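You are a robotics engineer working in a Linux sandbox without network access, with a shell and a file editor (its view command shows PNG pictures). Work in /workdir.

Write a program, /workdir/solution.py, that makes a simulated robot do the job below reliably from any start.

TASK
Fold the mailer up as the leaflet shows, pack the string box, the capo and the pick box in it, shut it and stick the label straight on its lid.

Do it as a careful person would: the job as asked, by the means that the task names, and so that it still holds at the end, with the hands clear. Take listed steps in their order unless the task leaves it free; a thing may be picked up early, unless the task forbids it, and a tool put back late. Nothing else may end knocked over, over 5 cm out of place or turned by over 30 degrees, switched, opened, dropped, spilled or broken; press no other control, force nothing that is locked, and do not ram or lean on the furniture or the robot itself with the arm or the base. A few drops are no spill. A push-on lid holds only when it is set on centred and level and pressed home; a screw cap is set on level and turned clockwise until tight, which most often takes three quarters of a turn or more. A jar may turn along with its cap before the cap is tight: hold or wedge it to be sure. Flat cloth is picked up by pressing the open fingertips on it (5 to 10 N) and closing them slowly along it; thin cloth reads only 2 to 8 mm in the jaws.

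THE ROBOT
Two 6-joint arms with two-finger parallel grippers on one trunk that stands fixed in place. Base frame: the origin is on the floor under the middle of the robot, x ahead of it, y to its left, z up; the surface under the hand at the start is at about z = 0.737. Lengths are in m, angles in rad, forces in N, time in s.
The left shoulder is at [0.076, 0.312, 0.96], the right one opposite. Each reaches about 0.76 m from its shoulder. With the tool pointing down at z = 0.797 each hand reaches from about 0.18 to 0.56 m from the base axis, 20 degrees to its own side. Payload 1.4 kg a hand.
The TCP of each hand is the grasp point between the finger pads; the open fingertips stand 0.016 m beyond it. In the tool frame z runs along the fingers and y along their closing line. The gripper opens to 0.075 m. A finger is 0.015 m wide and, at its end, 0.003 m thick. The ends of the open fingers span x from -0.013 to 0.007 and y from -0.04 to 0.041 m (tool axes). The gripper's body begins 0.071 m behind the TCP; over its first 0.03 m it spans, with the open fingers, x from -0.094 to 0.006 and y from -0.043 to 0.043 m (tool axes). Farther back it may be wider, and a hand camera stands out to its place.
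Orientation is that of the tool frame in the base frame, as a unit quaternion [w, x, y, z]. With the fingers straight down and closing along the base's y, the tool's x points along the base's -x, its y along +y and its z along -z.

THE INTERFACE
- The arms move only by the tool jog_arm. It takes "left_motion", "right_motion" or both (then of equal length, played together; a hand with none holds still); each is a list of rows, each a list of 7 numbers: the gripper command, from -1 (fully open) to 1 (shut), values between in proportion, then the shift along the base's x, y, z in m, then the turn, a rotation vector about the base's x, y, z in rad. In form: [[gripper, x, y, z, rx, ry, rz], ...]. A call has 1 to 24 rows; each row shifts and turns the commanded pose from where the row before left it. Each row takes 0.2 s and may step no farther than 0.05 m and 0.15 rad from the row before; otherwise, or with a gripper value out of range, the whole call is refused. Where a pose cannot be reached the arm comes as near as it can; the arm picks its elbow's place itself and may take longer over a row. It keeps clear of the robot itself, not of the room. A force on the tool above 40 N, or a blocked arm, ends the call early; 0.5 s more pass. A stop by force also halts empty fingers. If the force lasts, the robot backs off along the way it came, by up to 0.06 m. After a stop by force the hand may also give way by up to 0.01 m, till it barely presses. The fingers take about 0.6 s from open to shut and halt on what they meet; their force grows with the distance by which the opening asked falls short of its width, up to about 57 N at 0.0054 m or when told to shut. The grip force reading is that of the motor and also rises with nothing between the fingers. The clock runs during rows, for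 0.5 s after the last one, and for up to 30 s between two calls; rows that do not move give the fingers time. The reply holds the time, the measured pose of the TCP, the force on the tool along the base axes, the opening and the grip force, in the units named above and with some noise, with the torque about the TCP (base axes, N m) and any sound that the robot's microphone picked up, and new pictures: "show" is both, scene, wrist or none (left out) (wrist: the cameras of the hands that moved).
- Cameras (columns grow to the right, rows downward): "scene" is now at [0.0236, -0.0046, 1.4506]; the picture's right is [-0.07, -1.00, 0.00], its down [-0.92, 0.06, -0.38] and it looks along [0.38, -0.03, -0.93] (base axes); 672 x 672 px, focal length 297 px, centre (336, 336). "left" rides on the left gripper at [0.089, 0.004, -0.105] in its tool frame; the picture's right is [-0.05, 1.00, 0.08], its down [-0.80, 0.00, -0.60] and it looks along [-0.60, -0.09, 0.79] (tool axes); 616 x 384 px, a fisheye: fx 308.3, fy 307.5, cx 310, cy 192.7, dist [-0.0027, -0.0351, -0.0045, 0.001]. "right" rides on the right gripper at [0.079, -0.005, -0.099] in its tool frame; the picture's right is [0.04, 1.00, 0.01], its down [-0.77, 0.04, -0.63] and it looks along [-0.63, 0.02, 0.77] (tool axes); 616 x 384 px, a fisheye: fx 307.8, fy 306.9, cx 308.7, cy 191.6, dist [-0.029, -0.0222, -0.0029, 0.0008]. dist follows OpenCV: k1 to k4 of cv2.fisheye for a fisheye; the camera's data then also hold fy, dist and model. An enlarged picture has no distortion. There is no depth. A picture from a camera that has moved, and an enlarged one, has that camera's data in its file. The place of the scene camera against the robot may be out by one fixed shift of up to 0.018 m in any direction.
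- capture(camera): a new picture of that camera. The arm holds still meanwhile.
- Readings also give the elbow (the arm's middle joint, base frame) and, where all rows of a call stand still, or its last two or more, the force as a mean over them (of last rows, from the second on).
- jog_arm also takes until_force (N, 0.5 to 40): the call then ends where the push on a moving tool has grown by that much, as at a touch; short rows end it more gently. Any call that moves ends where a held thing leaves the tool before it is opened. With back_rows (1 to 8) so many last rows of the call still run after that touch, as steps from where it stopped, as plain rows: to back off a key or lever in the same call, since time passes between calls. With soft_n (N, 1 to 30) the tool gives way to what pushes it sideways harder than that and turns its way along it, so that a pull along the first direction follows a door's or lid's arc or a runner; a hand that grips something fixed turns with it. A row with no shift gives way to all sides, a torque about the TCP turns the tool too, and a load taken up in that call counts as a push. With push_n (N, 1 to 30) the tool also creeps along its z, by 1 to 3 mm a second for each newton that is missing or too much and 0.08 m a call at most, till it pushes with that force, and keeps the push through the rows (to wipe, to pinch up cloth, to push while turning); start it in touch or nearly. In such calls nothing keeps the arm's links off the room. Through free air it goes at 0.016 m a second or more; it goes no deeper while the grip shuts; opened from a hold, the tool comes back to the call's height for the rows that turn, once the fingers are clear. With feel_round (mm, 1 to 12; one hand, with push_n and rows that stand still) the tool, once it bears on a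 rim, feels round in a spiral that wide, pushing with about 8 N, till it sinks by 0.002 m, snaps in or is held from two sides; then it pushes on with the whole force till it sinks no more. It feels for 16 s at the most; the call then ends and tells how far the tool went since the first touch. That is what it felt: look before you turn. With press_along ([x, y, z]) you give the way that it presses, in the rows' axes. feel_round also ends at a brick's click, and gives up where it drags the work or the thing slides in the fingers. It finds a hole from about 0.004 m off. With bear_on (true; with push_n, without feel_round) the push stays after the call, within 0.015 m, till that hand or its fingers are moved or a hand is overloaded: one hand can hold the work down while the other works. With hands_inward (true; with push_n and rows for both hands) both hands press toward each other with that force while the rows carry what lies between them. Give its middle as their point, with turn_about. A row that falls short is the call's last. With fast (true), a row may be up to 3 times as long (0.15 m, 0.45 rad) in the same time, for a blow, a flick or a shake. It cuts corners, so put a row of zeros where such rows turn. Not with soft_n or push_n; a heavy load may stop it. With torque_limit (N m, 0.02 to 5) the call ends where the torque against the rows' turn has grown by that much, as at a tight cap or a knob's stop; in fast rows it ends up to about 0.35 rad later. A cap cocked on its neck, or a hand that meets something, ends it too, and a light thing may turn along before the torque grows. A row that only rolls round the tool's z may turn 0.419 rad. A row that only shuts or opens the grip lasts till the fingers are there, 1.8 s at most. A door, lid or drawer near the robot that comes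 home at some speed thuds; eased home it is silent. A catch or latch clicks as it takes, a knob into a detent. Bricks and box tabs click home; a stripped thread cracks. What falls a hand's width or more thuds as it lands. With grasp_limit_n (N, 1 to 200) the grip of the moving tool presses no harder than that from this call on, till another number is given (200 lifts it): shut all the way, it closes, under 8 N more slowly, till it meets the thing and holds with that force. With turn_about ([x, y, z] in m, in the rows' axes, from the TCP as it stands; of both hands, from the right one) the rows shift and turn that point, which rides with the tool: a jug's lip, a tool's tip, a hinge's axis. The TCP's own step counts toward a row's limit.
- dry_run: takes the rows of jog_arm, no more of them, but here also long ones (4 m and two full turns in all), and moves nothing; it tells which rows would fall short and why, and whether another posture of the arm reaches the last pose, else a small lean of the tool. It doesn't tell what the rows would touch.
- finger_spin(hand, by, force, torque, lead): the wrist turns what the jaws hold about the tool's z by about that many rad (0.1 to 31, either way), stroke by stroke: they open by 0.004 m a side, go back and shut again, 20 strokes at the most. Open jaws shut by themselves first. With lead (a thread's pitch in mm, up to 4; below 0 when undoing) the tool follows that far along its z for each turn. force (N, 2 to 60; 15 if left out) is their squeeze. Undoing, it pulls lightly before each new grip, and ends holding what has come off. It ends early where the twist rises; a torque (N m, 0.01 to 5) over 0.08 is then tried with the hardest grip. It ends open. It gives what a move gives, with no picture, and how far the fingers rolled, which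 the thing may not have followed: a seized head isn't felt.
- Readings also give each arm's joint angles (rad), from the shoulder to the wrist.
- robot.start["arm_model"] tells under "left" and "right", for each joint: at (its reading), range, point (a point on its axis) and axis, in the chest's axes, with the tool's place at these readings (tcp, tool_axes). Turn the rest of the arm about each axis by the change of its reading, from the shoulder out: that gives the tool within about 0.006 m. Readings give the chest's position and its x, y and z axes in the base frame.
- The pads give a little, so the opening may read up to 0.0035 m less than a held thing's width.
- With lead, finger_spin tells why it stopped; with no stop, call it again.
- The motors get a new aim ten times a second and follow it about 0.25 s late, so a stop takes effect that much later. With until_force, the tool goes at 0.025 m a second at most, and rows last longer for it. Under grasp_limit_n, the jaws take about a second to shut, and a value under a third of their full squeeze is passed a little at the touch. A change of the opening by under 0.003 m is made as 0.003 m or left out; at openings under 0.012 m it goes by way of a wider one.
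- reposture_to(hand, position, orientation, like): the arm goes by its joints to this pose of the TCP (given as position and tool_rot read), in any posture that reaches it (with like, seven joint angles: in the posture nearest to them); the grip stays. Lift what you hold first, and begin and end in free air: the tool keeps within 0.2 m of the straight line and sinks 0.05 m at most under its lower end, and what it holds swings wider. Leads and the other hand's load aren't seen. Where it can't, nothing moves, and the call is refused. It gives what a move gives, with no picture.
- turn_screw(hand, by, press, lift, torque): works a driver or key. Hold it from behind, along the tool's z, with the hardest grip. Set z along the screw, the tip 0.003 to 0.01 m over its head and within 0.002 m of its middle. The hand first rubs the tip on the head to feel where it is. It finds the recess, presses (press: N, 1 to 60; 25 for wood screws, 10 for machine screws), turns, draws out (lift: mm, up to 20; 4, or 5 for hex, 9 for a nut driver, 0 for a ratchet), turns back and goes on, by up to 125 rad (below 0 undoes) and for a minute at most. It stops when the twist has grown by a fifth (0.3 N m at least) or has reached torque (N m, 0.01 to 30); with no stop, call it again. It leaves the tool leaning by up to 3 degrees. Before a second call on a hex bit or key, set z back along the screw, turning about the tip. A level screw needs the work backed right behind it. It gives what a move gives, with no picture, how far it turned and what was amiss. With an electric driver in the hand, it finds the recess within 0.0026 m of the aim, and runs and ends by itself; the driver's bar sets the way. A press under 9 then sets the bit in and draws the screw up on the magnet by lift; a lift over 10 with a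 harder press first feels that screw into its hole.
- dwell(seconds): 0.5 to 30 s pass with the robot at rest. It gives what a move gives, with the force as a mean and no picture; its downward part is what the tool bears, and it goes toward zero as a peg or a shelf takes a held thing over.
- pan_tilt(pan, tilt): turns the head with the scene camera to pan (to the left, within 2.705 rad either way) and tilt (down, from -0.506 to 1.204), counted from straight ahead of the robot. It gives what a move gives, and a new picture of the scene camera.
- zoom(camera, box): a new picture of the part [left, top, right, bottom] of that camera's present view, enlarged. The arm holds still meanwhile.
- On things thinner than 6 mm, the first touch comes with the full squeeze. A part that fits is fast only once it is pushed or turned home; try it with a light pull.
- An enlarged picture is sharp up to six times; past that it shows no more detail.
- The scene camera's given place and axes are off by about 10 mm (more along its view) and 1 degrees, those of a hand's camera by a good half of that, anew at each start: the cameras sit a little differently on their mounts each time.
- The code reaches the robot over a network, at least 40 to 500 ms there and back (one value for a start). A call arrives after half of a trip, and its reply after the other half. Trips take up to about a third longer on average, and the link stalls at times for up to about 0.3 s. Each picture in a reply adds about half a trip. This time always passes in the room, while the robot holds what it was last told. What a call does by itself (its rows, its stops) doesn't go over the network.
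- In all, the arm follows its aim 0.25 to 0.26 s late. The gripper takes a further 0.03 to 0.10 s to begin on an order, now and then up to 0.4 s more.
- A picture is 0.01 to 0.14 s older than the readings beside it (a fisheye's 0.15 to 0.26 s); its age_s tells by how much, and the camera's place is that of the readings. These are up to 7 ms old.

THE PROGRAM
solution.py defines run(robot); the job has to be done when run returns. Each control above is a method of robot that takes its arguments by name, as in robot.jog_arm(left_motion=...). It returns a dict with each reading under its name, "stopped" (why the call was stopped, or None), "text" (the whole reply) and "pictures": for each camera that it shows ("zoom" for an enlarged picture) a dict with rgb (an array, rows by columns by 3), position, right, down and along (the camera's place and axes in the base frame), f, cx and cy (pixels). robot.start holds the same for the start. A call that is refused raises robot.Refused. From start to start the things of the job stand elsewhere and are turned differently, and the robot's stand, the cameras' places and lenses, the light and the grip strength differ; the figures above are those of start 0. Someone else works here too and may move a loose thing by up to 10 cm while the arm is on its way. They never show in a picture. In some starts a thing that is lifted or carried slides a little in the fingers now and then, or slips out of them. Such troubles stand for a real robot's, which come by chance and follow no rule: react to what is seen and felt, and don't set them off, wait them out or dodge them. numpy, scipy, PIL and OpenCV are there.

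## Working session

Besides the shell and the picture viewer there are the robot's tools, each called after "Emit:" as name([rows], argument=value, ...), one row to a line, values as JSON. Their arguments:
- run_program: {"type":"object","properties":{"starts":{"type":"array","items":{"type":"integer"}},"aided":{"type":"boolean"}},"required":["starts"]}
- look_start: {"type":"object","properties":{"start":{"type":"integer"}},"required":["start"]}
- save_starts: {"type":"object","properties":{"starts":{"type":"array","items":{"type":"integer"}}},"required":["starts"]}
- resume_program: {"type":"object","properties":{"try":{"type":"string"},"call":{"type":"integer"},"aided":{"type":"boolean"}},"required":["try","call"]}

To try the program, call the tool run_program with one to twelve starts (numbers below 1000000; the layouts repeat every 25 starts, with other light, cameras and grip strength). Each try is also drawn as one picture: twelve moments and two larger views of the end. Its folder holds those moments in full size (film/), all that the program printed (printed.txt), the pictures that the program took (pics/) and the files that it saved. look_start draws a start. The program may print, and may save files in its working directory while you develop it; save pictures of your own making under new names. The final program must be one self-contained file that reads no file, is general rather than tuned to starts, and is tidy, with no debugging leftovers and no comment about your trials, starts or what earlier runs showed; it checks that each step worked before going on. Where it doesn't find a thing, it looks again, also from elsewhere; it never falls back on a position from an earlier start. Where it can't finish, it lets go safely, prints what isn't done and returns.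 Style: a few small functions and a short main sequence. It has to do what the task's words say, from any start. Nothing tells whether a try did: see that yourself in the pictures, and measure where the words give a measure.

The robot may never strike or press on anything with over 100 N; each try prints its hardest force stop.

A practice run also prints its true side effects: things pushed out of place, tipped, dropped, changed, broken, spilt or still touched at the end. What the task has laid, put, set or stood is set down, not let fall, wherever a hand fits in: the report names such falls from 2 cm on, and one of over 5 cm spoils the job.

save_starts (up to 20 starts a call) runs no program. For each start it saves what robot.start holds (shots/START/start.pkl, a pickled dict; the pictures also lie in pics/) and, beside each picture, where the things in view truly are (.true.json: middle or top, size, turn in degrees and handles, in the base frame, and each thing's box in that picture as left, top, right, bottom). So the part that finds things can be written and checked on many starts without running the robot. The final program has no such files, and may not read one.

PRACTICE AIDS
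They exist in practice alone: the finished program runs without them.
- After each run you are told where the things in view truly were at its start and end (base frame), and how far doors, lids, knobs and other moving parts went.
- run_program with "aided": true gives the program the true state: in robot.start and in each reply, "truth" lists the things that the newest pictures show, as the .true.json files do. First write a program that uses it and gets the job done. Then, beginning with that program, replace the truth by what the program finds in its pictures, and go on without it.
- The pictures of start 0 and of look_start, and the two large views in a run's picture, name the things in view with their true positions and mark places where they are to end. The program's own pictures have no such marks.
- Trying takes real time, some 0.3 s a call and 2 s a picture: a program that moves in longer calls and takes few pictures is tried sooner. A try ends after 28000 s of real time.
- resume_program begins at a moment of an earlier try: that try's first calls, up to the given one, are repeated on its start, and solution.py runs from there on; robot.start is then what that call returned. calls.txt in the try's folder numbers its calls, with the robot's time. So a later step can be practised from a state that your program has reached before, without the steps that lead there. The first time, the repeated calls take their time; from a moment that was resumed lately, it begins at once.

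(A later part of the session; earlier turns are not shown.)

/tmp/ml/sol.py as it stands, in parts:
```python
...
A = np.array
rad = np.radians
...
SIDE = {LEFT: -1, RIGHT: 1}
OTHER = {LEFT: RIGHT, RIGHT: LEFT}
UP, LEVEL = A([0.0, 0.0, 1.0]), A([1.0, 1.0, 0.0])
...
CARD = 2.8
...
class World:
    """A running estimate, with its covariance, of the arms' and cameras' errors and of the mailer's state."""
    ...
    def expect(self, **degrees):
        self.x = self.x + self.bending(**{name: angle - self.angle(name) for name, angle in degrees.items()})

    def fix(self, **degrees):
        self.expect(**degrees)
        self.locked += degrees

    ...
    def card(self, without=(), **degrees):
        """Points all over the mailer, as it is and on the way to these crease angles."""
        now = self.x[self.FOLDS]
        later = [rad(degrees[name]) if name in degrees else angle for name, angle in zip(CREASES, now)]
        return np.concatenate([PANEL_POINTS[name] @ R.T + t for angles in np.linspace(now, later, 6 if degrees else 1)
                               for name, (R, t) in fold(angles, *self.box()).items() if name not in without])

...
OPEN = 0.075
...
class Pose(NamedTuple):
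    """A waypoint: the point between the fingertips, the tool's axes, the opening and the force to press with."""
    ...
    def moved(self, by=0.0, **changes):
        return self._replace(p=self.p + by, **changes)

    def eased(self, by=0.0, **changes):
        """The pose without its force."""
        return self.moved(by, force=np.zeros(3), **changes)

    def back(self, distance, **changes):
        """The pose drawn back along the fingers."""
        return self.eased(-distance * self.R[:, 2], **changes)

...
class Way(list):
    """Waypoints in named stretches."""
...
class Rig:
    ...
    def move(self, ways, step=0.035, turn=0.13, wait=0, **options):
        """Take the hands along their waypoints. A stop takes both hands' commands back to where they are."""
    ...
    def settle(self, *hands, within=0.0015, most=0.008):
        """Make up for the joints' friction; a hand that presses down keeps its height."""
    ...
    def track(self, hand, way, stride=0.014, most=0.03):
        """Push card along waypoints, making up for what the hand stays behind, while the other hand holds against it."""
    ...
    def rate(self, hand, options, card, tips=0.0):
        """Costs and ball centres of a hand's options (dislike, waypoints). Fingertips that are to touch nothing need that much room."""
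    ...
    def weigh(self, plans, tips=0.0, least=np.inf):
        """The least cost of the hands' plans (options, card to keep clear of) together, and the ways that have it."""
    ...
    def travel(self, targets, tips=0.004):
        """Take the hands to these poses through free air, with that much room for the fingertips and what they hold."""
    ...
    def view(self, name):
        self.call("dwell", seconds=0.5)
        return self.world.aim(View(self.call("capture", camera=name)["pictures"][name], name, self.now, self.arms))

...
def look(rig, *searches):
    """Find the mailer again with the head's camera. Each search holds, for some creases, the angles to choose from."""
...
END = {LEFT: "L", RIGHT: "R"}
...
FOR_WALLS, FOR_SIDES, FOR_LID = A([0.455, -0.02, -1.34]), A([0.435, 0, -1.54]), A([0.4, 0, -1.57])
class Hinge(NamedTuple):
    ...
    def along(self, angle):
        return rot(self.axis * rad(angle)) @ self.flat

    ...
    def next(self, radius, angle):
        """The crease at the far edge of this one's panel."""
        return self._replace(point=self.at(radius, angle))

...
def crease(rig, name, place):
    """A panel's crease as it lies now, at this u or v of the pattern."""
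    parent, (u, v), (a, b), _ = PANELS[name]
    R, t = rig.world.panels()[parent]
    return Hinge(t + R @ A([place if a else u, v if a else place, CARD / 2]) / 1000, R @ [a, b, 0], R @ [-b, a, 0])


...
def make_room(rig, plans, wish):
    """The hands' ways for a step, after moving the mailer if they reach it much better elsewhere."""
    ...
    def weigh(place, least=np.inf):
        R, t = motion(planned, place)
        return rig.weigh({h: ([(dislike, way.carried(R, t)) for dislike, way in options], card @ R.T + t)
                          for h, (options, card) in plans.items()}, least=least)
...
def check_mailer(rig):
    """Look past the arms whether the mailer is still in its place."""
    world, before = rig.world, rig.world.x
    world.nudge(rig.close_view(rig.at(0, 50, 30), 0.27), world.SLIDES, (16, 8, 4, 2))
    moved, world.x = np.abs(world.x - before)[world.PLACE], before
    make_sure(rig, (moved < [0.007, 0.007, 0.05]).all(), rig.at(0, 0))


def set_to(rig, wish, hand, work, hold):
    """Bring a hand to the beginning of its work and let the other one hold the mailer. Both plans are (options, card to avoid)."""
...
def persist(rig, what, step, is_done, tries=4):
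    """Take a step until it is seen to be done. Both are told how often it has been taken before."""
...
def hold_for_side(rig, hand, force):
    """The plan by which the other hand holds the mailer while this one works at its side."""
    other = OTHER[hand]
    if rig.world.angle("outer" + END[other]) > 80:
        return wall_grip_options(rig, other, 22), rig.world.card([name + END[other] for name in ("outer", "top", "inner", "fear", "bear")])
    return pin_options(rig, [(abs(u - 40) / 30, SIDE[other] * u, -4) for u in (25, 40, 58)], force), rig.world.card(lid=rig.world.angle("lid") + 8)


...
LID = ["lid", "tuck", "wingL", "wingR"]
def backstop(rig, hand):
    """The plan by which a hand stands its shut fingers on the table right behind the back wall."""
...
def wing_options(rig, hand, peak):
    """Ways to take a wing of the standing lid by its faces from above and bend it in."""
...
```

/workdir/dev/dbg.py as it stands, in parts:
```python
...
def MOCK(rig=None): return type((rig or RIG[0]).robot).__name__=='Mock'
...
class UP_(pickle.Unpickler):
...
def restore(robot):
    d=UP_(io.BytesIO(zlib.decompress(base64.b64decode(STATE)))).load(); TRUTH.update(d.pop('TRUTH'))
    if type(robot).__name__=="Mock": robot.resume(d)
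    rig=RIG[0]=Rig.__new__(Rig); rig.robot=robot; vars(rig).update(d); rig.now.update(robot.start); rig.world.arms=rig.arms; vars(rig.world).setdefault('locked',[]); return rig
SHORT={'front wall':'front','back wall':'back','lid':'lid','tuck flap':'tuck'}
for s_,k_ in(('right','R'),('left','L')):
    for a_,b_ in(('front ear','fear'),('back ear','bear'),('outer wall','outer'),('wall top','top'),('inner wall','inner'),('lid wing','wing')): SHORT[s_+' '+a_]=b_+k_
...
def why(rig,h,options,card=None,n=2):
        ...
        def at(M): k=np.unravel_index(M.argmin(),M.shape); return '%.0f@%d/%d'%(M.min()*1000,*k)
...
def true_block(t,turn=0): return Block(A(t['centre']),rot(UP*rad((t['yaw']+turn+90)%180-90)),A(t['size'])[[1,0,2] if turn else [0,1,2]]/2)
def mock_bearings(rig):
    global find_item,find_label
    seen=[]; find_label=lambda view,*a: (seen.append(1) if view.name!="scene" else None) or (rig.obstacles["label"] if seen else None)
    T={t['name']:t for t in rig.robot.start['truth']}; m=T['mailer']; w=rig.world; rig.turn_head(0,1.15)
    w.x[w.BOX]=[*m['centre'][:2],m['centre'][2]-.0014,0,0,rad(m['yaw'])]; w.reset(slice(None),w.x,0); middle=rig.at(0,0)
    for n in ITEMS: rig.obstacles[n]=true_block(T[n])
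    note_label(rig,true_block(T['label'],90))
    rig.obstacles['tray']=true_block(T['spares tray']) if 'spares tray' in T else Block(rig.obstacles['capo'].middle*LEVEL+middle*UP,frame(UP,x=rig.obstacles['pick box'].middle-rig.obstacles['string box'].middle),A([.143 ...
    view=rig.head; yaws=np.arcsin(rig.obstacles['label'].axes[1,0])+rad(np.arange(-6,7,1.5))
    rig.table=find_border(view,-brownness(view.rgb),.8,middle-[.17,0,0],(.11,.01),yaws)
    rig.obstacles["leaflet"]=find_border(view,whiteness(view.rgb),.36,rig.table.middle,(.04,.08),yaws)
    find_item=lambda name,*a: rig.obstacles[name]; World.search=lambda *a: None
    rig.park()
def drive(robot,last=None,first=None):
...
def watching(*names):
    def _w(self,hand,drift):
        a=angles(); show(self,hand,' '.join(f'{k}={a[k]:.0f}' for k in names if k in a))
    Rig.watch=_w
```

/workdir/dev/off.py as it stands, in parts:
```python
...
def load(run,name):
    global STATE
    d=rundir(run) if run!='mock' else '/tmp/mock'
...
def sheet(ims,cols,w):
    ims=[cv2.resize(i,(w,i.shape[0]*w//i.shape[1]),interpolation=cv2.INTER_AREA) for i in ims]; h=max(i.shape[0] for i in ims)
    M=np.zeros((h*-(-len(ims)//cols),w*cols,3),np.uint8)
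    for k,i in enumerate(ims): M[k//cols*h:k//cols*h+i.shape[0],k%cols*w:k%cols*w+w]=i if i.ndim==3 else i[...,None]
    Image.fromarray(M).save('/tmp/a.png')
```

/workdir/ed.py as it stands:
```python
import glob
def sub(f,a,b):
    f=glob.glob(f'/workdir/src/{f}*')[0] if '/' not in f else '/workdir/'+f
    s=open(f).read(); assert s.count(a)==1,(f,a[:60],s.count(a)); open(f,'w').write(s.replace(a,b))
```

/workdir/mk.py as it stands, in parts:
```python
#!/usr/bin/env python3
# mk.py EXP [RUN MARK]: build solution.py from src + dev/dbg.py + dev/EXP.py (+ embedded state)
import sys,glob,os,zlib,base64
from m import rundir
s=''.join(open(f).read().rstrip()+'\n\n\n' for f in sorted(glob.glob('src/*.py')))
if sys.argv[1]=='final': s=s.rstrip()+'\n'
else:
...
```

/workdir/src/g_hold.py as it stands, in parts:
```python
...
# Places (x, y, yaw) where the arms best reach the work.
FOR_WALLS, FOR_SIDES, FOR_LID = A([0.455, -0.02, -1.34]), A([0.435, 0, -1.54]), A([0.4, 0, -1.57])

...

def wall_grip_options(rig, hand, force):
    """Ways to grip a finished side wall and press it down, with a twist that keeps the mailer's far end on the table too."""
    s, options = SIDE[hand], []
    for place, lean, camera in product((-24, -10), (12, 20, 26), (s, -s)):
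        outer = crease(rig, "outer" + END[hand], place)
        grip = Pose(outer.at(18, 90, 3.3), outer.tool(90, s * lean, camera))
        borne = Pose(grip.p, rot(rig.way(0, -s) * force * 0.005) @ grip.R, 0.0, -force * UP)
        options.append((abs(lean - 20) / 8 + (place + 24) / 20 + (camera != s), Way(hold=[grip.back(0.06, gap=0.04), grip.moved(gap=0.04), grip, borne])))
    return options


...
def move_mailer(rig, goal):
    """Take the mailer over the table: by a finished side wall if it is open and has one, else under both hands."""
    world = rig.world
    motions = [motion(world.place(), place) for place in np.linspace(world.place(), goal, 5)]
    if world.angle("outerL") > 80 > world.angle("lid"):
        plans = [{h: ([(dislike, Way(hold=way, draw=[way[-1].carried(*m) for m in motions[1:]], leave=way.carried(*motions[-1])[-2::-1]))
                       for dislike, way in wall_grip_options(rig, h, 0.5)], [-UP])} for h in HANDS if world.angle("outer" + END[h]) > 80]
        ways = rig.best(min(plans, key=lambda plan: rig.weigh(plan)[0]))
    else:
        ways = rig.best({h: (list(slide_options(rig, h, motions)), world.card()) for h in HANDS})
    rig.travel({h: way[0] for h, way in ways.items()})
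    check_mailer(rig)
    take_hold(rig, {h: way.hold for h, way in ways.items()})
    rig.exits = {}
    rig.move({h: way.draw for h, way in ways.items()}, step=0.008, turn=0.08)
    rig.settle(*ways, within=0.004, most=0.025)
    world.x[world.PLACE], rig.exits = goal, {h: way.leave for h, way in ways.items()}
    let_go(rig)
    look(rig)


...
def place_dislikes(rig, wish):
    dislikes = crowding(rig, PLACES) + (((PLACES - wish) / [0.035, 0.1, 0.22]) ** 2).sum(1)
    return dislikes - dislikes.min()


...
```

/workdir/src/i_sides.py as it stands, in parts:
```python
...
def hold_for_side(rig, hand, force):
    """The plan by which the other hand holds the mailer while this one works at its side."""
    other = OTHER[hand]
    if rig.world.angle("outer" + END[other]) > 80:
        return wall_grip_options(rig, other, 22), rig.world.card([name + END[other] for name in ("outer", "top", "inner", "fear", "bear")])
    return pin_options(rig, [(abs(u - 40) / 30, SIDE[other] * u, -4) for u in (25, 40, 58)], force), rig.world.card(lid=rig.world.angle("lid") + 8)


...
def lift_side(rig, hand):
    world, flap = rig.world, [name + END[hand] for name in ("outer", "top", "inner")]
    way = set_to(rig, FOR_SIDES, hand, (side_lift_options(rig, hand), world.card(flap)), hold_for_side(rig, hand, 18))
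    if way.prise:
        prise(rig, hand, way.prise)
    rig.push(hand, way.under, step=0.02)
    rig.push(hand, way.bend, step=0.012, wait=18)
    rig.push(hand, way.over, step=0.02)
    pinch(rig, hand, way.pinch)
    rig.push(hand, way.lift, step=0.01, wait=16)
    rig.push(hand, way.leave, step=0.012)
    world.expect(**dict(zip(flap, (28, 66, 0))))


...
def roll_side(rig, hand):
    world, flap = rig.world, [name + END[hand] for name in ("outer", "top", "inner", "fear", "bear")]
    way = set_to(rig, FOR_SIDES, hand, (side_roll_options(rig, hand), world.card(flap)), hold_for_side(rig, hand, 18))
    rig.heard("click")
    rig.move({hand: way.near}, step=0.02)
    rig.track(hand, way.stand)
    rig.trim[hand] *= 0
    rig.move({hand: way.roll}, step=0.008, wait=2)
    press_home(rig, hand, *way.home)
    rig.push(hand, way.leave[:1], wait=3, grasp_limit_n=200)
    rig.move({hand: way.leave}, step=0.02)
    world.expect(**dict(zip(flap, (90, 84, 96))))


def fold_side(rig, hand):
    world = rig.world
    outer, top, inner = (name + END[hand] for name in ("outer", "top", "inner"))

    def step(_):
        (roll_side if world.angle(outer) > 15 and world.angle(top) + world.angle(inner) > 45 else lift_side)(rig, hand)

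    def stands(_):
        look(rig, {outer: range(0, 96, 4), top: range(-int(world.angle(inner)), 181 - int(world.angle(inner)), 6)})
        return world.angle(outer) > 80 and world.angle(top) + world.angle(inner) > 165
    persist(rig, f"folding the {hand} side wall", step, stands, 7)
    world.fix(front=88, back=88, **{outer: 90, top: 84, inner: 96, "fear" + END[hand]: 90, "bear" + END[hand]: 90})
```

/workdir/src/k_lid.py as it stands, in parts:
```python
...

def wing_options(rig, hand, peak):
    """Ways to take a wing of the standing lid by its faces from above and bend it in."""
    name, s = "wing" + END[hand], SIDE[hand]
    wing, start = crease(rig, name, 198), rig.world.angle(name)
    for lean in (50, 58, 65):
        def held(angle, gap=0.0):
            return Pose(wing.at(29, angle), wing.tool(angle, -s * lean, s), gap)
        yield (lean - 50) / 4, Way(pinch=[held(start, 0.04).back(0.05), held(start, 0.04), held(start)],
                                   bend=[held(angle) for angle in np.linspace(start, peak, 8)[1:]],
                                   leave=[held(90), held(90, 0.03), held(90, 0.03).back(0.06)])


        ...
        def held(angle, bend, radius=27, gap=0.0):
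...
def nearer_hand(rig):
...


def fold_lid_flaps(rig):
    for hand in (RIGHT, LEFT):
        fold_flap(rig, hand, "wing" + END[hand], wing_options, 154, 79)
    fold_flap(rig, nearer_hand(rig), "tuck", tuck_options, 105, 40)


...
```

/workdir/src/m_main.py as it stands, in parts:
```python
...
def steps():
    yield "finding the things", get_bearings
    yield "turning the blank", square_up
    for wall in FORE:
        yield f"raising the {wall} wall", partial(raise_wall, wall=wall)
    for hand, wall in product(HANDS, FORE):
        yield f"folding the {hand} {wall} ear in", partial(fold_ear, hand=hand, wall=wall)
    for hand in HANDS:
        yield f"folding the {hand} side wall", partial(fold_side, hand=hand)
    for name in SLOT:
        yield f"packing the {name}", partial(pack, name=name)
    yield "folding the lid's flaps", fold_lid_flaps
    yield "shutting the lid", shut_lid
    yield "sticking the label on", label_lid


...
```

```bash
cd /workdir; cat > dev/ov.py <<'E'
# ov.py cols width crop RUN:call ...
import sys,glob,cv2,numpy as np
from PIL import Image
cols,w,c=int(sys.argv[1]),int(sys.argv[2]),float(sys.argv[3]); ims=[]
for a in sys.argv[4:]:
    r,ns=a.split(':')
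    for n in ns.split(','):
        im=cv2.imread(glob.glob(f'/workdir/runs/{r}/ov_{int(n):03d}_*')[0]); H,W=im.shape[:2]
        if H==W: im=im[int(H*c):int(H*(1-c)),int(W*c):int(W*(1-c))]
        im=cv2.resize(im,(w,im.shape[0]*w//im.shape[1]),interpolation=cv2.INTER_AREA); cv2.putText(im,r.replace('_start','/')+':'+n,(3,15),0,.5,(0,255,255),1); ims.append(im)
h=max(i.shape[0] for i in ims); M=np.zeros((h*-(-len(ims)//cols),w*cols,3),np.uint8)
for k,i in enumerate(ims): M[k//cols*h:k//cols*h+i.shape[0],k%cols*w:k%cols*w+w]=i
cv2.imwrite('/tmp/a.png',M)
E
python3 dev/ov.py 3 430 .17 105_start3:735 104_start3:738 103_start3:733; cat dev/ev.py
```

```text
exec(open('/workdir/dev/off.py').read())
print=builtins.print
def drawn(rig,v,text=''):
    c=cv2.resize(rig.world.sketch(v),None,fx=2,fy=2); im=v.rgb.astype(float); a=c[...,1:].max(2)[...,None]/255*.55
    im=(im*(1-a)+a*np.where(c[...,1:2]>c[...,2:],[0,120,255],[0,255,0])).astype(np.uint8)
    uv,g=v.marks
    for q in uv[~g]: cv2.circle(im,(int(q[0]+.5),int(q[1]+.5)),1,(255,0,0),-1)
    im=np.ascontiguousarray(im[70:590] if v.name=='scene' else im); cv2.putText(im,text,(5,im.shape[0]-10),0,.8,(255,255,0),2); return im
if __name__=='__main__':
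  ims=[]
  for arg in sys.argv[1:]:
    run,*ns=arg.split(','); rig=load(run,0); w=rig.world; est=None
    for r in records(run):
        if r['searches'] is None or ns and str(r['n']) not in ns: continue
        v=stage(rig,r); t=time.time(); ok=w.find(v,*r['searches']); TRUTH['mailer']=r['box']
        names=[k for c in r['searches'] for k in c]
        print(run[4:],r['n'],'%.2f'%v.share,box_error(rig),'%.1fs'%(time.time()-t),' '.join(f"{'*'*(k in names)}{k}={a:.0f}~{w.angle(k):.0f}" for k,a in r['angles'].items() if abs(a-w.angle(k))>5))
        if ns: ims.append(drawn(rig,v,str(r['n'])))
  if ims: sheet(ims,3 if len(ims)>4 else 2,560 if len(ims)>4 else 672)
```

View /tmp/a.png

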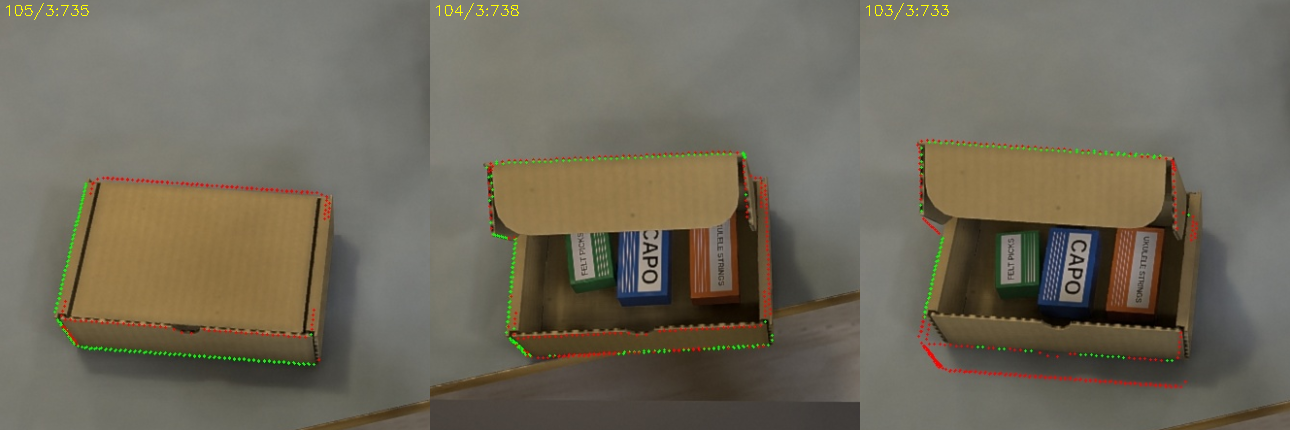

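```bash
cd /workdir; (python3 dev/ev.py 102_start0 102_start1 102_start2 102_start3 102_start16 > /tmp/e1.txt 2>&1 & python3 dev/ev.py 102_start9 102_start12 102_start13 > /tmp/e2.txt 2>&1; wait); cat /tmp/e1.txt /tmp/e2.txt > /tmp/e0.txt; wc -l /tmp/e0.txt; sed 's/  */ /g; s/ [0-9.]*s / /; s/start//; s/\(top\|inner\)[LR]=\(8[4-9]\|9[0-6]\)~\(8[4-9]\|9[0-6]\)//g' /tmp/e0.txt | awk '$3<0.55 || /~/ || /[0-9][0-9][] ].*\]|[4-9] .*\]/ && 0' | cut -c1-120 | awk '{printf "%s | ", $0} NR%2==0 {print ""}' | cut -c1-200 | head -60
```

```text
229 /tmp/e0.txt
0 255 0.16 err [10 -4 4]  | 0 294 0.48 err [-1 0 0]  | 
0 298 0.49 err [0 0 0]  | 0 302 0.51 err [0 0 0]  | 
0 306 0.50 err [0 0 0]  | 0 310 0.50 err [0 0 0]  | 
1 309 0.70 err [-1 0 0] wingR=0~-7 | 1 324 0.71 err [-1 0 0] wingR=0~-8 | 
1 370 0.70 err [-1 0 0] tuck=0~7 *fearR=-14~54 | 1 387 0.66 err [-1 0 0] tuck=0~7 *fearR=-14~95 | 
1 395 0.53 err [-1 0 0] fearR=-14~93 | 1 410 0.52 err [0 0 0] fearR=-14~90 | 
1 436 0.51 err [0 1 0] tuck=-1~-7 fearR=-14~92 | 1 490 0.52 err [-1 0 0] fearR=-14~90 | 
1 546 0.51 err [-1 1 0] tuck=-1~-7 fearR=-14~90 | 1 588 0.54 err [0 1 0] fearR=-14~90 | 
1 632 0.55 err [0 0 0] tuck=-1~-7 fearR=-14~89 | 1 674 0.57 err [-1 1 0] fearR=-14~90 | 
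1 701 0.59 err [0 0 0] tuck=-1~-9 wingR=-0~-5 fearR=-14~90 | 2 401 0.73 err [1 0 0] innerL=21~1 *topL=75~93 | 
2 428 0.74 err [0 1 0] innerL=43~3 *topL=58~91 | 2 471 0.74 err [0 1 0] innerL=59~96 *topL=52~12 fearL=88~80 | 
2 491 0.75 err [0 1 0] innerL=59~95 topL=52~20 outerL=42~47 fearL=88~80 | 2 536 0.66 err [0 2 0] innerL=50~93 *topL=42~24 *outerL=22~0 | 
2 559 0.75 err [0 1 0] innerL=79~95 *topL=98~82 | 2 576 0.69 err [0 1 0] innerL=79~100 *topL=98~79 | 
3 250 0.82 err [0 1 0] wingL=-1~-6 | 3 309 0.74 err [0 1 0] wingR=0~-6 tuck=0~-15 | 
3 326 0.75 err [0 1 0] wingR=0~-7 tuck=0~-18 | 3 332 0.74 err [0 1 0] tuck=0~-8 | 
3 346 0.80 err [0 2 0] tuck=0~-6 | 3 373 0.75 err [0 1 0] tuck=0~-5 | 
3 448 0.79 err [0 1 0] fearR=94~87 | 3 459 0.75 err [-1 0 0] fearL=90~75 | 
3 486 0.79 err [0 0 0] fearL=90~75 fearR=90~99 *topR=82~73 bearR=90~98 | 3 488 0.77 err [0 0 0] fearL=90~77 fearR=90~100 topR=82~76 bearR=90~100 | 
3 505 0.75 err [0 0 0] fearR=90~117 innerR=97~91 topR=82~54 bearR=90~100 | 3 507 0.80 err [0 0 0] fearR=90~119 innerR=97~82 topR=82~64 bearR=90~101 | 
3 527 0.78 err [0 1 0] fearL=90~75 fearR=90~118 innerR=97~89 topR=82~56 bearR=90~100 | 3 544 0.79 err [0 1 0] fearL=90~77 fearR=90~117 innerR=97~86 topR=82~60 bearR=90~101 | 
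3 546 0.71 err [0 1 0] fearL=90~75 fearR=90~117 innerR=97~86 topR=82~60 bearR=90~101 | 3 564 0.70 err [0 1 0] fearR=90~117 innerR=97~86 topR=82~60 bearR=90~101 | 
3 579 0.81 err [0 0 0] fearR=90~98 innerR=97~91 topR=82~55 | 3 590 0.76 err [1 0 1] fearR=90~78 innerR=97~86 topR=82~65 bearR=90~97 | 
3 609 0.81 err [0 1 0] fearR=90~79 innerR=97~86 topR=82~62 bearR=90~99 | 3 627 0.79 err [0 1 0] innerR=97~76 topR=82~73 | 
3 642 0.79 err [0 1 0] fearL=90~80  fearR=90~97 innerR=97~89 topR=83~56 bearR=90~99 | 3 658 0.82 err [0 0 0] fearL=90~78   bearL=90~83 | 
3 674 0.81 err [0 0 0] fearL=90~95  topL=92~82 bearL=90~81 | 3 690 0.83 err [0 0 0] fearL=90~77  topL=92~83 bearL=90~83 | 
3 736 0.78 err [0 0 0]   wingL=88~83 | 3 778 0.72 err [0 2 0] fearL=90~81  | 
16 402 0.72 err [0 0 0] fearL=90~81 | 16 430 0.77 err [0 1 0] fearL=90~81 | 
16 459 0.83 err [0 0 0] topL=87~81 fearL=90~81 | 16 486 0.11 err [-16 1 1]  | 
9 443 0.86 err [-2 1 0] *topL=78~84 | 9 502 0.77 err [-2 0 0] wingL=-1~5 | 
9 561 0.76 err [-2 1 0] wingR=17~23 | 9 590 0.78 err [-2 1 0] fearR=90~82 * | 
9 592 0.79 err [-2 1 0] fearR=90~83  | 9 616 0.83 err [-2 1 0] fearR=90~83 topR=84~64 bearR=90~84 | 
9 618 0.80 err [-2 1 0] fearR=90~83 topR=84~64 bearR=90~83 | 9 632 0.77 err [-1 1 -1] innerR=95~79 fearR=90~116 topR=84~64 | 
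9 650 0.80 err [-2 1 0] fearR=90~77 topR=87~64 bearR=90~77 | 9 658 0.75 err [-2 1 0] topR=87~64 bearR=90~83 | 
9 683 0.75 err [-2 1 0] fearR=90~96 topR=87~64 bearR=90~83 | 9 685 0.75 err [-1 1 0] fearR=90~95 topR=87~64 bearR=90~83 | 
9 710 0.80 err [-1 1 0] topR=87~64 bearR=90~83 | 9 721 0.83 err [-2 1 -1] topR=87~64 bearR=90~82 | 
9 732 0.86 err [-2 1 0] topR=88~62 bearR=90~83 | 9 751 0.86 err [-1 0 0]  fearR=90~79 topR=88~66 bearR=90~82 | 
9 765 0.80 err [-1 1 0] fearL=90~80  | 9 780 0.83 err [-2 1 -1] fearL=90~95 innerL=104~91 topL=74~65 | 
9 798 0.84 err [-1 1 0] fearL=90~96 innerL=104~85 topL=74~68 | 9 815 0.50 err [-10 1 0] fearR=90~100 topR=89~76 | 
12 422 0.73 err [-2 0 0] bearL=90~80 fearL=90~80 | 12 450 0.80 err [-2 -1 0] bearL=90~79 fearL=90~79 innerR=3~-6 *topR=67~73 | 
12 462 0.76 err [-2 -1 0] bearL=90~75 fearL=90~73 | 12 505 0.79 err [-2 0 0] fearL=90~76 | 
12 533 0.05 err [38 91 13] TILT 73  | 13 361 0.77 err [-1 0 0] innerL=0~-6 *topL=28~34 | 
13 381 0.77 err [-1 0 0] innerL=2~-5 | 13 403 0.82 err [-1 -1 0] innerL=35~1 fearL=95~81 *topL=62~90 | 
13 430 0.78 err [0 0 1] innerL=62~2 fearL=89~66 *topL=52~100 | 13 466 0.70 err [0 0 0] *topL=80~88 | 
13 523 0.66 err [0 0 0] wingL=44~50 | 13 558 0.69 err [0 0 0] fearL=90~98 topL=85~65 | 
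13 560 0.69 err [0 0 0] fearL=90~98 topL=85~65 | 13 578 0.74 err [0 0 0] fearL=90~98 topL=85~64 | 
13 591 0.71 err [-1 -1 0] topR=84~64 fearR=90~80 wingR=1~12 | 13 606 0.65 err [ 0 -1 0] fearR=90~95 | 
13 623 0.66 err [0 0 0] fearR=90~79 | 13 654 0.72 err [-1 0 0] fearL=90~101 topL=85~64 wingL=45~51 | 
13 669 0.69 err [-1 -2 0] fearL=90~76 topL=84~62 wingL=44~51 | 13 685 0.73 err [-1 0 0] fearL=90~78 topL=84~64 | 
13 701 0.74 err [-1 -1 1] fearL=90~98 topL=84~64 | 13 759 0.14 err [ 17 10 -14] fearL=90~58 topL=84~103 outerL=90~30 | 
```

```bash
cd /workdir; cat > /tmp/wg.py <<'E'
exec(open('/workdir/dev/off.py').read())
print=builtins.print
rig=load('102_start3',564); w=rig.world
for k in ('tray','leaflet','label','feeder'): rig.obstacles.pop(k)
for hand in (RIGHT,LEFT):
  for yaw in (-105,-90,-75):
   for x in (.36,.40,.44):
    row=[]
    for y in (-.12,-.06,0,.06,.12):
        w.x[w.PLACE]=x,y,rad(yaw); o=list(wing_options(rig,hand,154)),w.card(LID)
        row.append('%4.0f/%4.0f/%4.0f'%(rig.rate(hand,*o)[0].min(),rig.weigh({hand:o,OTHER[hand]:backstop(rig,OTHER[hand])})[0],rig.weigh({hand:o,OTHER[hand]:hold_for_side(rig,hand,8)})[0]))
    print(hand[0],yaw,x,' | '.join(row).replace(' ',''))
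  w.x[w.PLACE]=.4,0,rad(-90); why(rig,hand,list(wing_options(rig,hand,154)),w.card(LID),3)
  w.expect(wingR=87)
E
python3 /tmp/wg.py
```

```text
r -105 0.36 4/inf/inf|11/14/inf|inf/inf/inf|inf/inf/inf|inf/inf/inf
r -105 0.4 3/inf/inf|7/inf/inf|inf/inf/inf|inf/inf/inf|inf/inf/inf
r -105 0.44 2/inf/inf|5/inf/inf|inf/inf/inf|inf/inf/inf|inf/inf/inf
r -90 0.36 1/2/inf|1/3/inf|4/5/inf|7/9/inf|inf/inf/inf
r -90 0.4 2/3/inf|0/1/inf|2/3/inf|9/10/inf|inf/inf/inf
r -90 0.44 3/6/inf|0/1/inf|3/5/inf|inf/inf/inf|inf/inf/inf
r -75 0.36 2/4/inf|0/1/inf|0/1/inf|0/2/inf|inf/inf/inf
r -75 0.4 3/4/186|0/2/inf|0/1/inf|2/4/inf|inf/inf/inf
r -75 0.44 8/9/inf|5/7/inf|2/3/inf|inf/inf/inf|inf/inf/inf
   why r 1 cost 2.1 d2.0 slack 174@9/5 table 143@6/2 card 86@6/3 | [ 88  26 135] t38@-89 c@-88
   why r 0 cost 3.3 d0.0 slack 73@9/5 table 135@10/26 card 84@6/3 | [ 88  26 135] t46@-89 c@-88
   why r 2 cost 3.8 d3.8 slack 249@9/5 table 144@6/2 card 87@6/3 | [ 88  26 135] t31@-89 c@-88
l -105 0.36 inf/inf/inf|2/2/inf|0/1/inf|0/1/inf|3/4/inf
l -105 0.4 inf/inf/inf|4/5/inf|0/1/inf|1/2/inf|4/5/185
l -105 0.44 inf/inf/inf|inf/inf/inf|4/5/inf|7/8/inf|10/11/inf
l -90 0.36 inf/inf/inf|7/8/inf|4/5/inf|1/2/inf|0/1/inf
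l -90 0.4 inf/inf/inf|inf/inf/inf|2/3/inf|0/1/inf|0/1/inf
l -90 0.44 inf/inf/inf|inf/inf/inf|5/6/inf|0/1/inf|0/1/inf
l -75 0.36 inf/inf/inf|inf/inf/inf|inf/inf/inf|11/13/inf|4/inf/inf
l -75 0.4 inf/inf/inf|inf/inf/inf|inf/inf/inf|7/inf/inf|3/inf/inf
l -75 0.44 inf/inf/inf|inf/inf/inf|inf/inf/inf|5/inf/inf|2/inf/inf
   why l 1 cost 2.3 d2.0 slack 174@9/5 table 143@6/3 card 86@6/2 | [-88  26 135] t38@-91 c@-92
   why l 2 cost 3.8 d3.8 slack 250@9/5 table 144@6/3 card 87@6/2 | [-88  26 135] t31@-91 c@-92
   why l 0 cost 4.9 d0.0 slack 73@9/5 table 135@10/26 card 84@6/2 | [-88  26 135] t46@-91 c@-92
```

```bash
cd /workdir; python3 - <<'E'
from ed import sub
s=open('src/k_lid.py').read()
s=s[:s.index('def fold_lid_flaps')]+'''def crease_options(rig, hand):
    """Ways to push the bent tuck flap on under the lid with one finger, till both fingers have the fold between them."""
    s, a, b = SIDE[hand], rig.world.angle("lid"), rig.world.angle("tuck")
    lid = crease(rig, "lid", -s * 40)
    for lean, camera in product((0, 12, 24, 34), (1, -1)):
        push = [Pose(lid.next(119.5, angle).at(36, angle + bend, -CARD / 2) - gap / 2 * lid.along(tool + 90),
                     lid.tool(tool, s * lean, camera), gap, force * rig.way(0, 1, -1.5))
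                for angle, bend, tool, gap, force in np.linspace((a, b, 10, 0.055, 0), (42, 112, 22, 0.042, 3), 5)]
        yield (lean / 20) ** 2, Way(near=[push[0].moved(-far * lid.along(min(a + b, 75) + 110)) for far in (0.06, 0.007)], push=push,
                                    leave=[push[-1].eased(gap=0.06), push[-1].back(0.08, gap=OPEN)])


def crease_tuck(rig, gap):
    """Squeeze the tuck flap against the lid; the narrower the gap, the farther it stays bent."""
    world, hand = rig.world, nearer_hand(rig)
    way = set_to(rig, FOR_LID, hand, (crease_options(rig, hand), world.card(LID)), backstop(rig, OTHER[hand]))
    rig.move({hand: way.near})
    rig.settle(hand)
    rig.track(hand, way.push, 0.016)
    rig.move({hand: [rig.goal[hand].moved(gap=gap)]}, wait=22, grasp_limit_n=200)
    rig.trim[hand] *= 0
    rig.push(hand, way.leave, step=0.015)
    world.expect(lid=20, tuck=95)


def shut_options(rig, hand):
    """Ways to take the lid by its front fold, steer the tuck flap in behind the front wall and press the lid home with one finger."""
    lid, start = crease(rig, "lid", 0), rig.world.angle("lid")
    for lean, camera, tilt in product((0, 12, 24, 34), (1, -1), (39, 32)):
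        def fork(angle, tool, gap):
            return Pose(lid.at(90, angle, -CARD / 2) + gap / 2 * lid.along(tool + 90), lid.tool(tool, SIDE[hand] * lean, camera), gap)
        seat, home = fork(start, max(start - 38, -8), 0.042), fork(91, 0, 0.06)
        yield (lean / 20) ** 2 + (39 - tilt) / 2, Way(
            near=[seat.back(0.08), seat.back(0.015)], lower=[seat, fork(56, 22, 0.04)], insert=[fork(56, 22, 0.029), fork(77, tilt, 0.029)],
            home=[fork(78, 18, 0.036), fork(81, 0, 0.06), home], leave=[home.moved(UP * 0.07)])


def lead_lid_down(rig):
    world, hand = rig.world, nearer_hand(rig)
    way = make_room(rig, {hand: (list(shut_options(rig, hand)), world.card(LID + ["front"]))}, FOR_LID)[hand]
    rig.travel({hand: way[0]})
    check_mailer(rig)
    rig.move({hand: way.near}, grasp_limit_n=200)
    rig.settle(hand)
    rig.track(hand, way.lower)
    rig.move({hand: way.insert[:1]}, wait=3)
    rig.track(hand, way.insert + way.home)
    rig.move({hand: [way.home[-1].moved(force=-5 * UP)]}, step=0.012, wait=15)
    rig.trim[hand] *= 0
    rig.move({hand: way.leave}, step=0.02)
    world.expect(lid=89)


def shut_lid(rig):
    world = rig.world
    for hand in (RIGHT, LEFT):
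        fold_flap(rig, hand, "wing" + END[hand], wing_options, 154, 79)
    fold_flap(rig, nearer_hand(rig), "tuck", tuck_options, 105, 38)

    def step(tries):
        if world.angle("tuck") < 78 or tries == 3:
            crease_tuck(rig, 0.018 * (tries < 3))
        else:
            lead_lid_down(rig)

    def is_shut(_):
        look(rig, {"lid": range(0, 93, 3), "tuck": range(40, 111, 7)})
        return world.angle("lid") > 84
    persist(rig, "shutting the lid", step, is_shut, 7)
    world.fix(back=90, lid=90, tuck=90, wingL=90, wingR=90)
'''
open('src/k_lid.py','w').write(s)
sub('k_','def wing_options(rig, hand, peak):','def wing_options(rig, hand, wanted):')
sub('k_','for lean in (50, 58, 65):','for lean, peak in product((50, 58, 65), (wanted, wanted - 8)):')
sub('k_','''        yield (lean - 50) / 4, Way(pinch=[held(start, 0.04).back(0.05), held(start, 0.04), held(start)],
                                   bend=[held(angle) for angle in np.linspace(start, peak, 8)[1:]],
                                   leave=[held(90), held(90, 0.03), held(90, 0.03).back(0.06)])''','''        yield (lean - 50) / 4 + (wanted - peak) / 2, Way(
            pinch=[held(start, 0.04).back(0.05), held(start, 0.04), held(start)], bend=[held(angle) for angle in np.linspace(start, peak, 8)[1:]],
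            leave=[held(90), held(90, 0.03), held(90, 0.03).back(0.06)])''')
sub('m_','''    yield "folding the lid's flaps", fold_lid_flaps\n''','')
sub('i_','world.fix(front=88, back=88,','world.fix(front=89, back=89,')
sub('g_','[0.035, 0.1, 0.22]','[0.035, 0.05, 0.2]')
sub('g_',"wall_grip_options(rig, h, 0.5)], [-UP])} for h","wall_grip_options(rig, h, 0.5)], world.card(side_parts(h)))}\n                 for h")
sub('g_','def wall_grip_options','''def side_parts(hand):
    return [name + END[hand] for name in ("outer", "top", "inner", "fear", "bear")]


def wall_grip_options''')
sub('i_','rig.world.card([name + END[other] for name in ("outer", "top", "inner", "fear", "bear")])','rig.world.card(side_parts(other))')
sub('i_','[name + END[hand] for name in ("outer", "top", "inner", "fear", "bear")]','side_parts(hand)')
sub('i_','[name + END[hand] for name in ("outer", "top", "inner")]','side_parts(hand)[:3]')
sub('i_','(name + END[hand] for name in ("outer", "top", "inner"))','side_parts(hand)[:3]')
E
cat > dev/x41.py <<'E'
watching('lid','tuck')
def run(robot):
    global fold_flap
    fold_flap=lambda *a: None
    drive(robot,first='shutting the lid')
E
S=3 ./mo x41 102_start3 690 | cut -c1-160; ./mk.py x41 102_start3 690
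```

```text
resume 102_start3 call 690
690 - shutting the lid 0 t=1183
690   plan 0 0s l[ 40  69 259] t14@-147 c@-2 | r[83 99 69] t44@9 c@-86
692 shutting the lid: it is not seen where it was
695 - shutting the lid 0 t=10
695   plan 0 0s l[ 40  69 259] t14@-147 c@-2 | r[83 99 69] t44@9 c@-86
704  l at [ 40  41 198] e [0 0 0] F [0 0 0] trim [0 0 0] gap 51.8
705  l at [ 40  29 190] e [0 0 0] F [0 0 0] trim [0 0 0] gap 51.8
706  l at [ 40  18 181] e [0 0 0] F [0 0 0] trim [0 0 0] gap 48.5
707  l at [ 40   7 170] e [0 0 0] F [0 0 0] trim [0 0 0] gap 48.5
708  l at [ 40   0 158] e [0 0 0] F [0 0 0] trim [0 0 0] gap 45.2
709  l at [ 40  -7 146] e [0 0 0] F [0 0 0] trim [0 0 0] gap 45.2
710  l at [ 40 -10 132] e [0 0 0] F [0 0 0] trim [0 0 0] gap 42.0
711  l at [ 40 -12 124] e [0 0 0] F [0 0 0] trim [0 0 0] gap 42.0
716 - shutting the lid 1 t=40
716   plan 6 0s l[-45  28 211] t35@166 c@7
720  l at [  0  16 146] e [0 0 0] F [0 0 0] trim [0 0 0] gap 42.0
721  l at [  0   6 136] e [0 0 0] F [0 0 0] trim [0 0 0] gap 40.0
722  l at [  0  -4 127] e [0 0 0] F [0 0 0] trim [0 0 0] gap 40.0
723  l at [  0 -14 117] e [0 0 0] F [0 0 0] trim [0 0 0] gap 40.0
724  l at [  0 -24 107] e [0 0 0] F [0 0 0] trim [0 0 0] gap 40.0
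725  l at [  0 -27 104] e [0 0 0] F [0 0 0] trim [0 0 0] gap 40.0
727  l at [  0 -27  93] e [0 0 0] F [0 0 0] trim [0 0 0] gap 29.0
728  l at [  0 -32  80] e [0 0 0] F [0 0 0] trim [0 0 0] gap 29.0
729  l at [  0 -37  73] e [0 0 0] F [0 0 0] trim [0 0 0] gap 36.0
730  l at [  0 -41  75] e [0 0 0] F [0 0 0] trim [0 0 0] gap 36.0
731  l at [  0 -53  76] e [0 0 0] F [0 0 0] trim [0 0 0] gap 60.0
732  l at [  0 -56  64] e [0 0 0] F [0 0 0] trim [0 0 0] gap 60.0
733  l at [  0 -57  60] e [0 0 0] F [0 0 0] trim [0 0 0] gap 60.0
738 - sticking the label on 0 t=66
738   best 0 r[283 133 100] t55@-76 c@14
738   MOVE to (0.433 0.072 -92) crowd [0. 0. 0. 0. 0.]
738   best 8 l[-64 -27  76] t0@-180 c@-85 | r[47 20 76] t15@-25 c@-115
740   no room
740    why r 1 cost 2.5 d2.0 slack 384@0/3 table 67@9/2 robot 16@9/25 card 59@7/23 | [ 17 -18  80] t42@-90 c@-0
740    why r 0 cost inf d0.0 slack 561@0/3 table 65@9/2 robot -9@9/25 card 55@7/23 | [ 17 -18  80] t50@-90 c@-0
740    why l 6 cost 0.0 d0.0 slack 618@0/3 table 66@1/3 card 10@1/3 | [17 25 54] t0@-180 c@-25
740    why l 1 cost 0.0 d0.0 slack 580@0/3 table 66@1/2 card 10@1/2 | [17 25 54] t0@-180 c@-175
740 sticking the label on: it is not seen where it was
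745 - sticking the label on 0 t=78
745   best 0 r[283 133 100] t55@-76 c@14
745   MOVE to (0.433 0.072 -92) crowd [0. 0. 0. 0. 0.]
745   best 8 l[-64 -27  76] t0@-180 c@-85 | r[47 20 76] t15@-25 c@-115
754   MOVE to (0.430 0.020 -90) crowd [0. 0. 0. 0. 0.]
754   best 8 l[-62 -21  76] t0@-180 c@-88 | r[49 26 76] t15@-28 c@-118
756   no room
756    why r 1 cost 2.5 d2.0 slack 384@0/3 table 67@9/2 robot 16@9/25 card 59@7/23 | [-52 -61  80] t42@-92 c@-2
756    why r 0 cost inf d0.0 slack 561@0/3 table 65@9/2 robot -9@9/25 card 55@7/23 | [-52 -61  80] t50@-92 c@-2
756    why l 6 cost 0.0 d0.0 slack 618@0/3 table 66@1/3 card 10@1/3 | [-50 -18  54] t0@-180 c@-28
756    why l 1 cost 0.0 d0.0 slack 580@0/3 table 66@1/2 card 10@1/2 | [-50 -18  54] t0@-180 c@-178
756 sticking the label on: it is not seen where it was
761 - sticking the label on 0 t=106
761   best 0 r[219  79 100] t55@-78 c@12
761   MOVE to (0.450 0.020 -74) crowd [0. 0. 0. 0. 0.]
761   best 7 l[-60  28  76] t0@-180 c@-88 | r[ 47 -29  76] t15@32 c@-117
770   plan 1 3s r[ 17 -20 170] t50@-90 c@-0 | l[17 25 75] t43@152 c@-141
773 sticking the label on: it is not seen where it was
778 - sticking the label on 0 t=135
778   best 0 r[179   5 100] t55@-97 c@-7
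778   plan 3 0s r[ 17 -20 170] t50@-90 c@-0 | l[17 25 75] t30@134 c@-12
785   best 6 r[ 17 -20 170] t42@-90 c@-0 | l[17 25 75] t43@135 c@-158
798 - sticking the label on 1 t=172
798   best 0 r[214  43 100] t55@-96 c@-6
798   plan 2 0s r[ 17 -20 170] t42@-90 c@-0 | l[17 25 75] t43@135 c@-158
805   best 6 r[ 17 -20 170] t42@-90 c@-0 | l[17 25 75] t43@135 c@-158
818 - sticking the label on 2 t=210
818   best 0 r[214  43 100] t55@-96 c@-6
818   plan 2 0s r[ 17 -20 170] t42@-90 c@-0 | l[17 25 75] t43@135 c@-158
825   best 6 r[ 17 -20 170] t42@-90 c@-0 | l[17 25 75] t43@135 c@-158
838 - sticking the label on 3 t=247
838   best 0 r[214  43 100] t55@-96 c@-6
838   plan 2 0s r[ 17 -20 170] t42@-90 c@-0 | l[17 25 75] t43@135 c@-158
845   best 6 r[ 17 -20 170] t42@-90 c@-0 | l[17 25 75] t43@135 c@-158
858 ERROR FAILED sticking the label on: Trouble('sticking the label on does not work') [('label_lid', 2012), ('persist', 1393)]
858 END FAILED sticking the label on: Trouble('sticking the label on does not work') t=284 real 14 cpu 15
mock calls 168 t 284.49999999999983
resume 102_start3 call 690
```

```bash
cd /workdir; python3 - <<'E'
from ed import sub
sub('dev/dbg.py','''def mock_bearings(rig):
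    global find_item,find_label
    seen=[]; find_label=lambda view,*a: (seen.append(1) if view.name!="scene" else None) or (rig.obstacles["label"] if seen else None)
''','''def mock_vision(rig):
    global find_item,find_label
    seen=[]; find_label=lambda view,*a: (seen.append(1) if view.name!="scene" else None) or (rig.obstacles["label"] if seen else None)
    find_item=lambda name,*a: rig.obstacles[name]; World.search=lambda *a: 0
def mock_bearings(rig):
''')
sub('dev/dbg.py','''    find_item=lambda name,*a: rig.obstacles[name]; World.search=lambda *a: None
''','''    mock_vision(rig)
''')
sub('dev/dbg.py',"vars(rig.world).setdefault('locked',[]); return rig","vars(rig.world).setdefault('locked',[])\n    if MOCK(rig) and 'rundir' not in globals(): mock_vision(rig)\n    return rig")
sub('g_','A([0.4, 0, -1.57])','A([0.425, 0, -1.57])')
E
./mk.py x41 102_start3 690
```

```text
resume 102_start3 call 690
```

Emit:
resume_program(try="102_start3", call=690, aided=true)

```text
start 3: the program ran to its end; ended at 1373 s after 118 calls; force stops 0; side effects: none; picture: runs/106_start3/film.png
truly, at the start (base frame, m): mailer middle [0.443, 0.141, 0.745], turned -94.0 degrees; string box middle [0.322, 0.443, 0.757], turned -77.0 degrees; mailer inside top [0.447, 0.141, 0.746], turned -94.0 degrees; capo middle [0.409, 0.468, 0.76], turned -74.0 degrees; pick box middle [0.505, 0.491, 0.759], turned 2.0 degrees; label middle [0.565, -0.142, 0.818], turned -80.0 degrees; mailer right front ear middle [0.346, 0.026, 0.745], turned to -0.0 degrees (shut 90.0, open 0.0); mailer left front ear middle [0.364, 0.269, 0.745], turned to -0.0 degrees (shut 90.0, open 0.0); mailer left inner wall middle [0.456, 0.328, 0.745], turned to 0.0 degrees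 (shut 90.0, open 0.0); mailer left wall top middle [0.454, 0.298, 0.745], turned to 0.0 degrees (shut 90.0, open 0.0); spares tray middle [0.409, 0.468, 0.749], turned -74.0 degrees; mailer front wall middle [0.354, 0.148, 0.745], turned to 0.0 degrees (shut 90.0, open 0.0); mailer left outer wall middle [0.452, 0.267, 0.745], turned to 0.0 degrees (shut 90.0, open 0.0); mailer right outer wall middle [0.434, 0.016, 0.745], turned to 0.0 degrees (shut 90.0, open 0.0); mailer right wall top middle [0.431, -0.015, 0.745], turned to 0.0 degrees (shut 90.0, open 0.0); mailer right inner wall middle [0.429, -0.045, 0.745], turned to 0.0 degrees (shut 90.0, open 0.0)
truly, at the end (base frame, m): mailer middle [0.46, -0.016, 0.745], turned -89.0 degrees; string box middle [0.469, -0.066, 0.756], turned -179.0 degrees; capo middle [0.464, -0.01, 0.758], turned -178.0 degrees; label middle [0.473, -0.032, 0.8], turned -89.0 degrees; empty can middle [0.284, -0.597, 0.965], turned -166.0 degrees; empty can middle [0.202, -0.617, 0.965], turned -166.0 degrees; spares tray middle [0.409, 0.468, 0.749], turned -74.0 degrees; mailer right front ear middle [0.427, -0.111, 0.771], turned to 89.5 degrees (shut 90.0, open 0.0); mailer right wall top middle [0.461, -0.111, 0.8], turned to 82.7 degrees (shut 90.0, open 0.0); mailer right outer wall middle [0.461, -0.114, 0.773], turned to 89.5 degrees (shut 90.0, open 0.0); mailer right inner wall middle [0.461, -0.107, 0.774], turned to 96.5 degrees (shut 90.0, open 0.0); mailer right lid wing middle [0.461, -0.103, 0.777], turned to 88.9 degrees (shut 90.0, open 0.0); mailer front wall middle [0.398, -0.016, 0.772], turned to 89.3 degrees (shut 90.0, open 0.0); mailer tuck flap middle [0.401, -0.016, 0.771], turned to 88.0 degrees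 (shut 90.0, open 0.0); white player clock key middle [-0.018, 0.799, 0.792], slid to -0.0 (shut 0.0, open 0.003); clock reset key middle [0.031, 0.829, 0.789], slid to -0.0 (shut 0.0, open 0.003)
truly, parts that move: mailer right front ear turns from 90 (shut) to 0 (open) degrees: -0 at the start, -0 to 89.5 on the way, 89.5 at the end; mailer left front ear turns from 90 (shut) to 0 (open) degrees: -0 at the start, -0 to 89.5 on the way, 89.5 at the end; mailer left inner wall turns from 90 (shut) to 0 (open) degrees: 0 at the start, 0 to 87.9 on the way, 87.8 at the end; mailer left wall top turns from 90 (shut) to 0 (open) degrees: 0 at the start, 0 to 92.5 on the way, 92.4 at the end; mailer front wall turns from 90 (shut) to 0 (open) degrees: 0 at the start, 0 to 89.5 on the way, 89.3 at the end; mailer left outer wall turns from 90 (shut) to 0 (open) degrees: 0 at the start, 0 to 89.5 on the way, 89.5 at the end; mailer right outer wall turns from 90 (shut) to 0 (open) degrees: 0 at the start, 0 to 89.5 on the way, 89.5 at the end; mailer right wall top turns from 90 (shut) to 0 (open) degrees: 0 at the start, 0 to 82.7 on the way, 82.7 at the end
```

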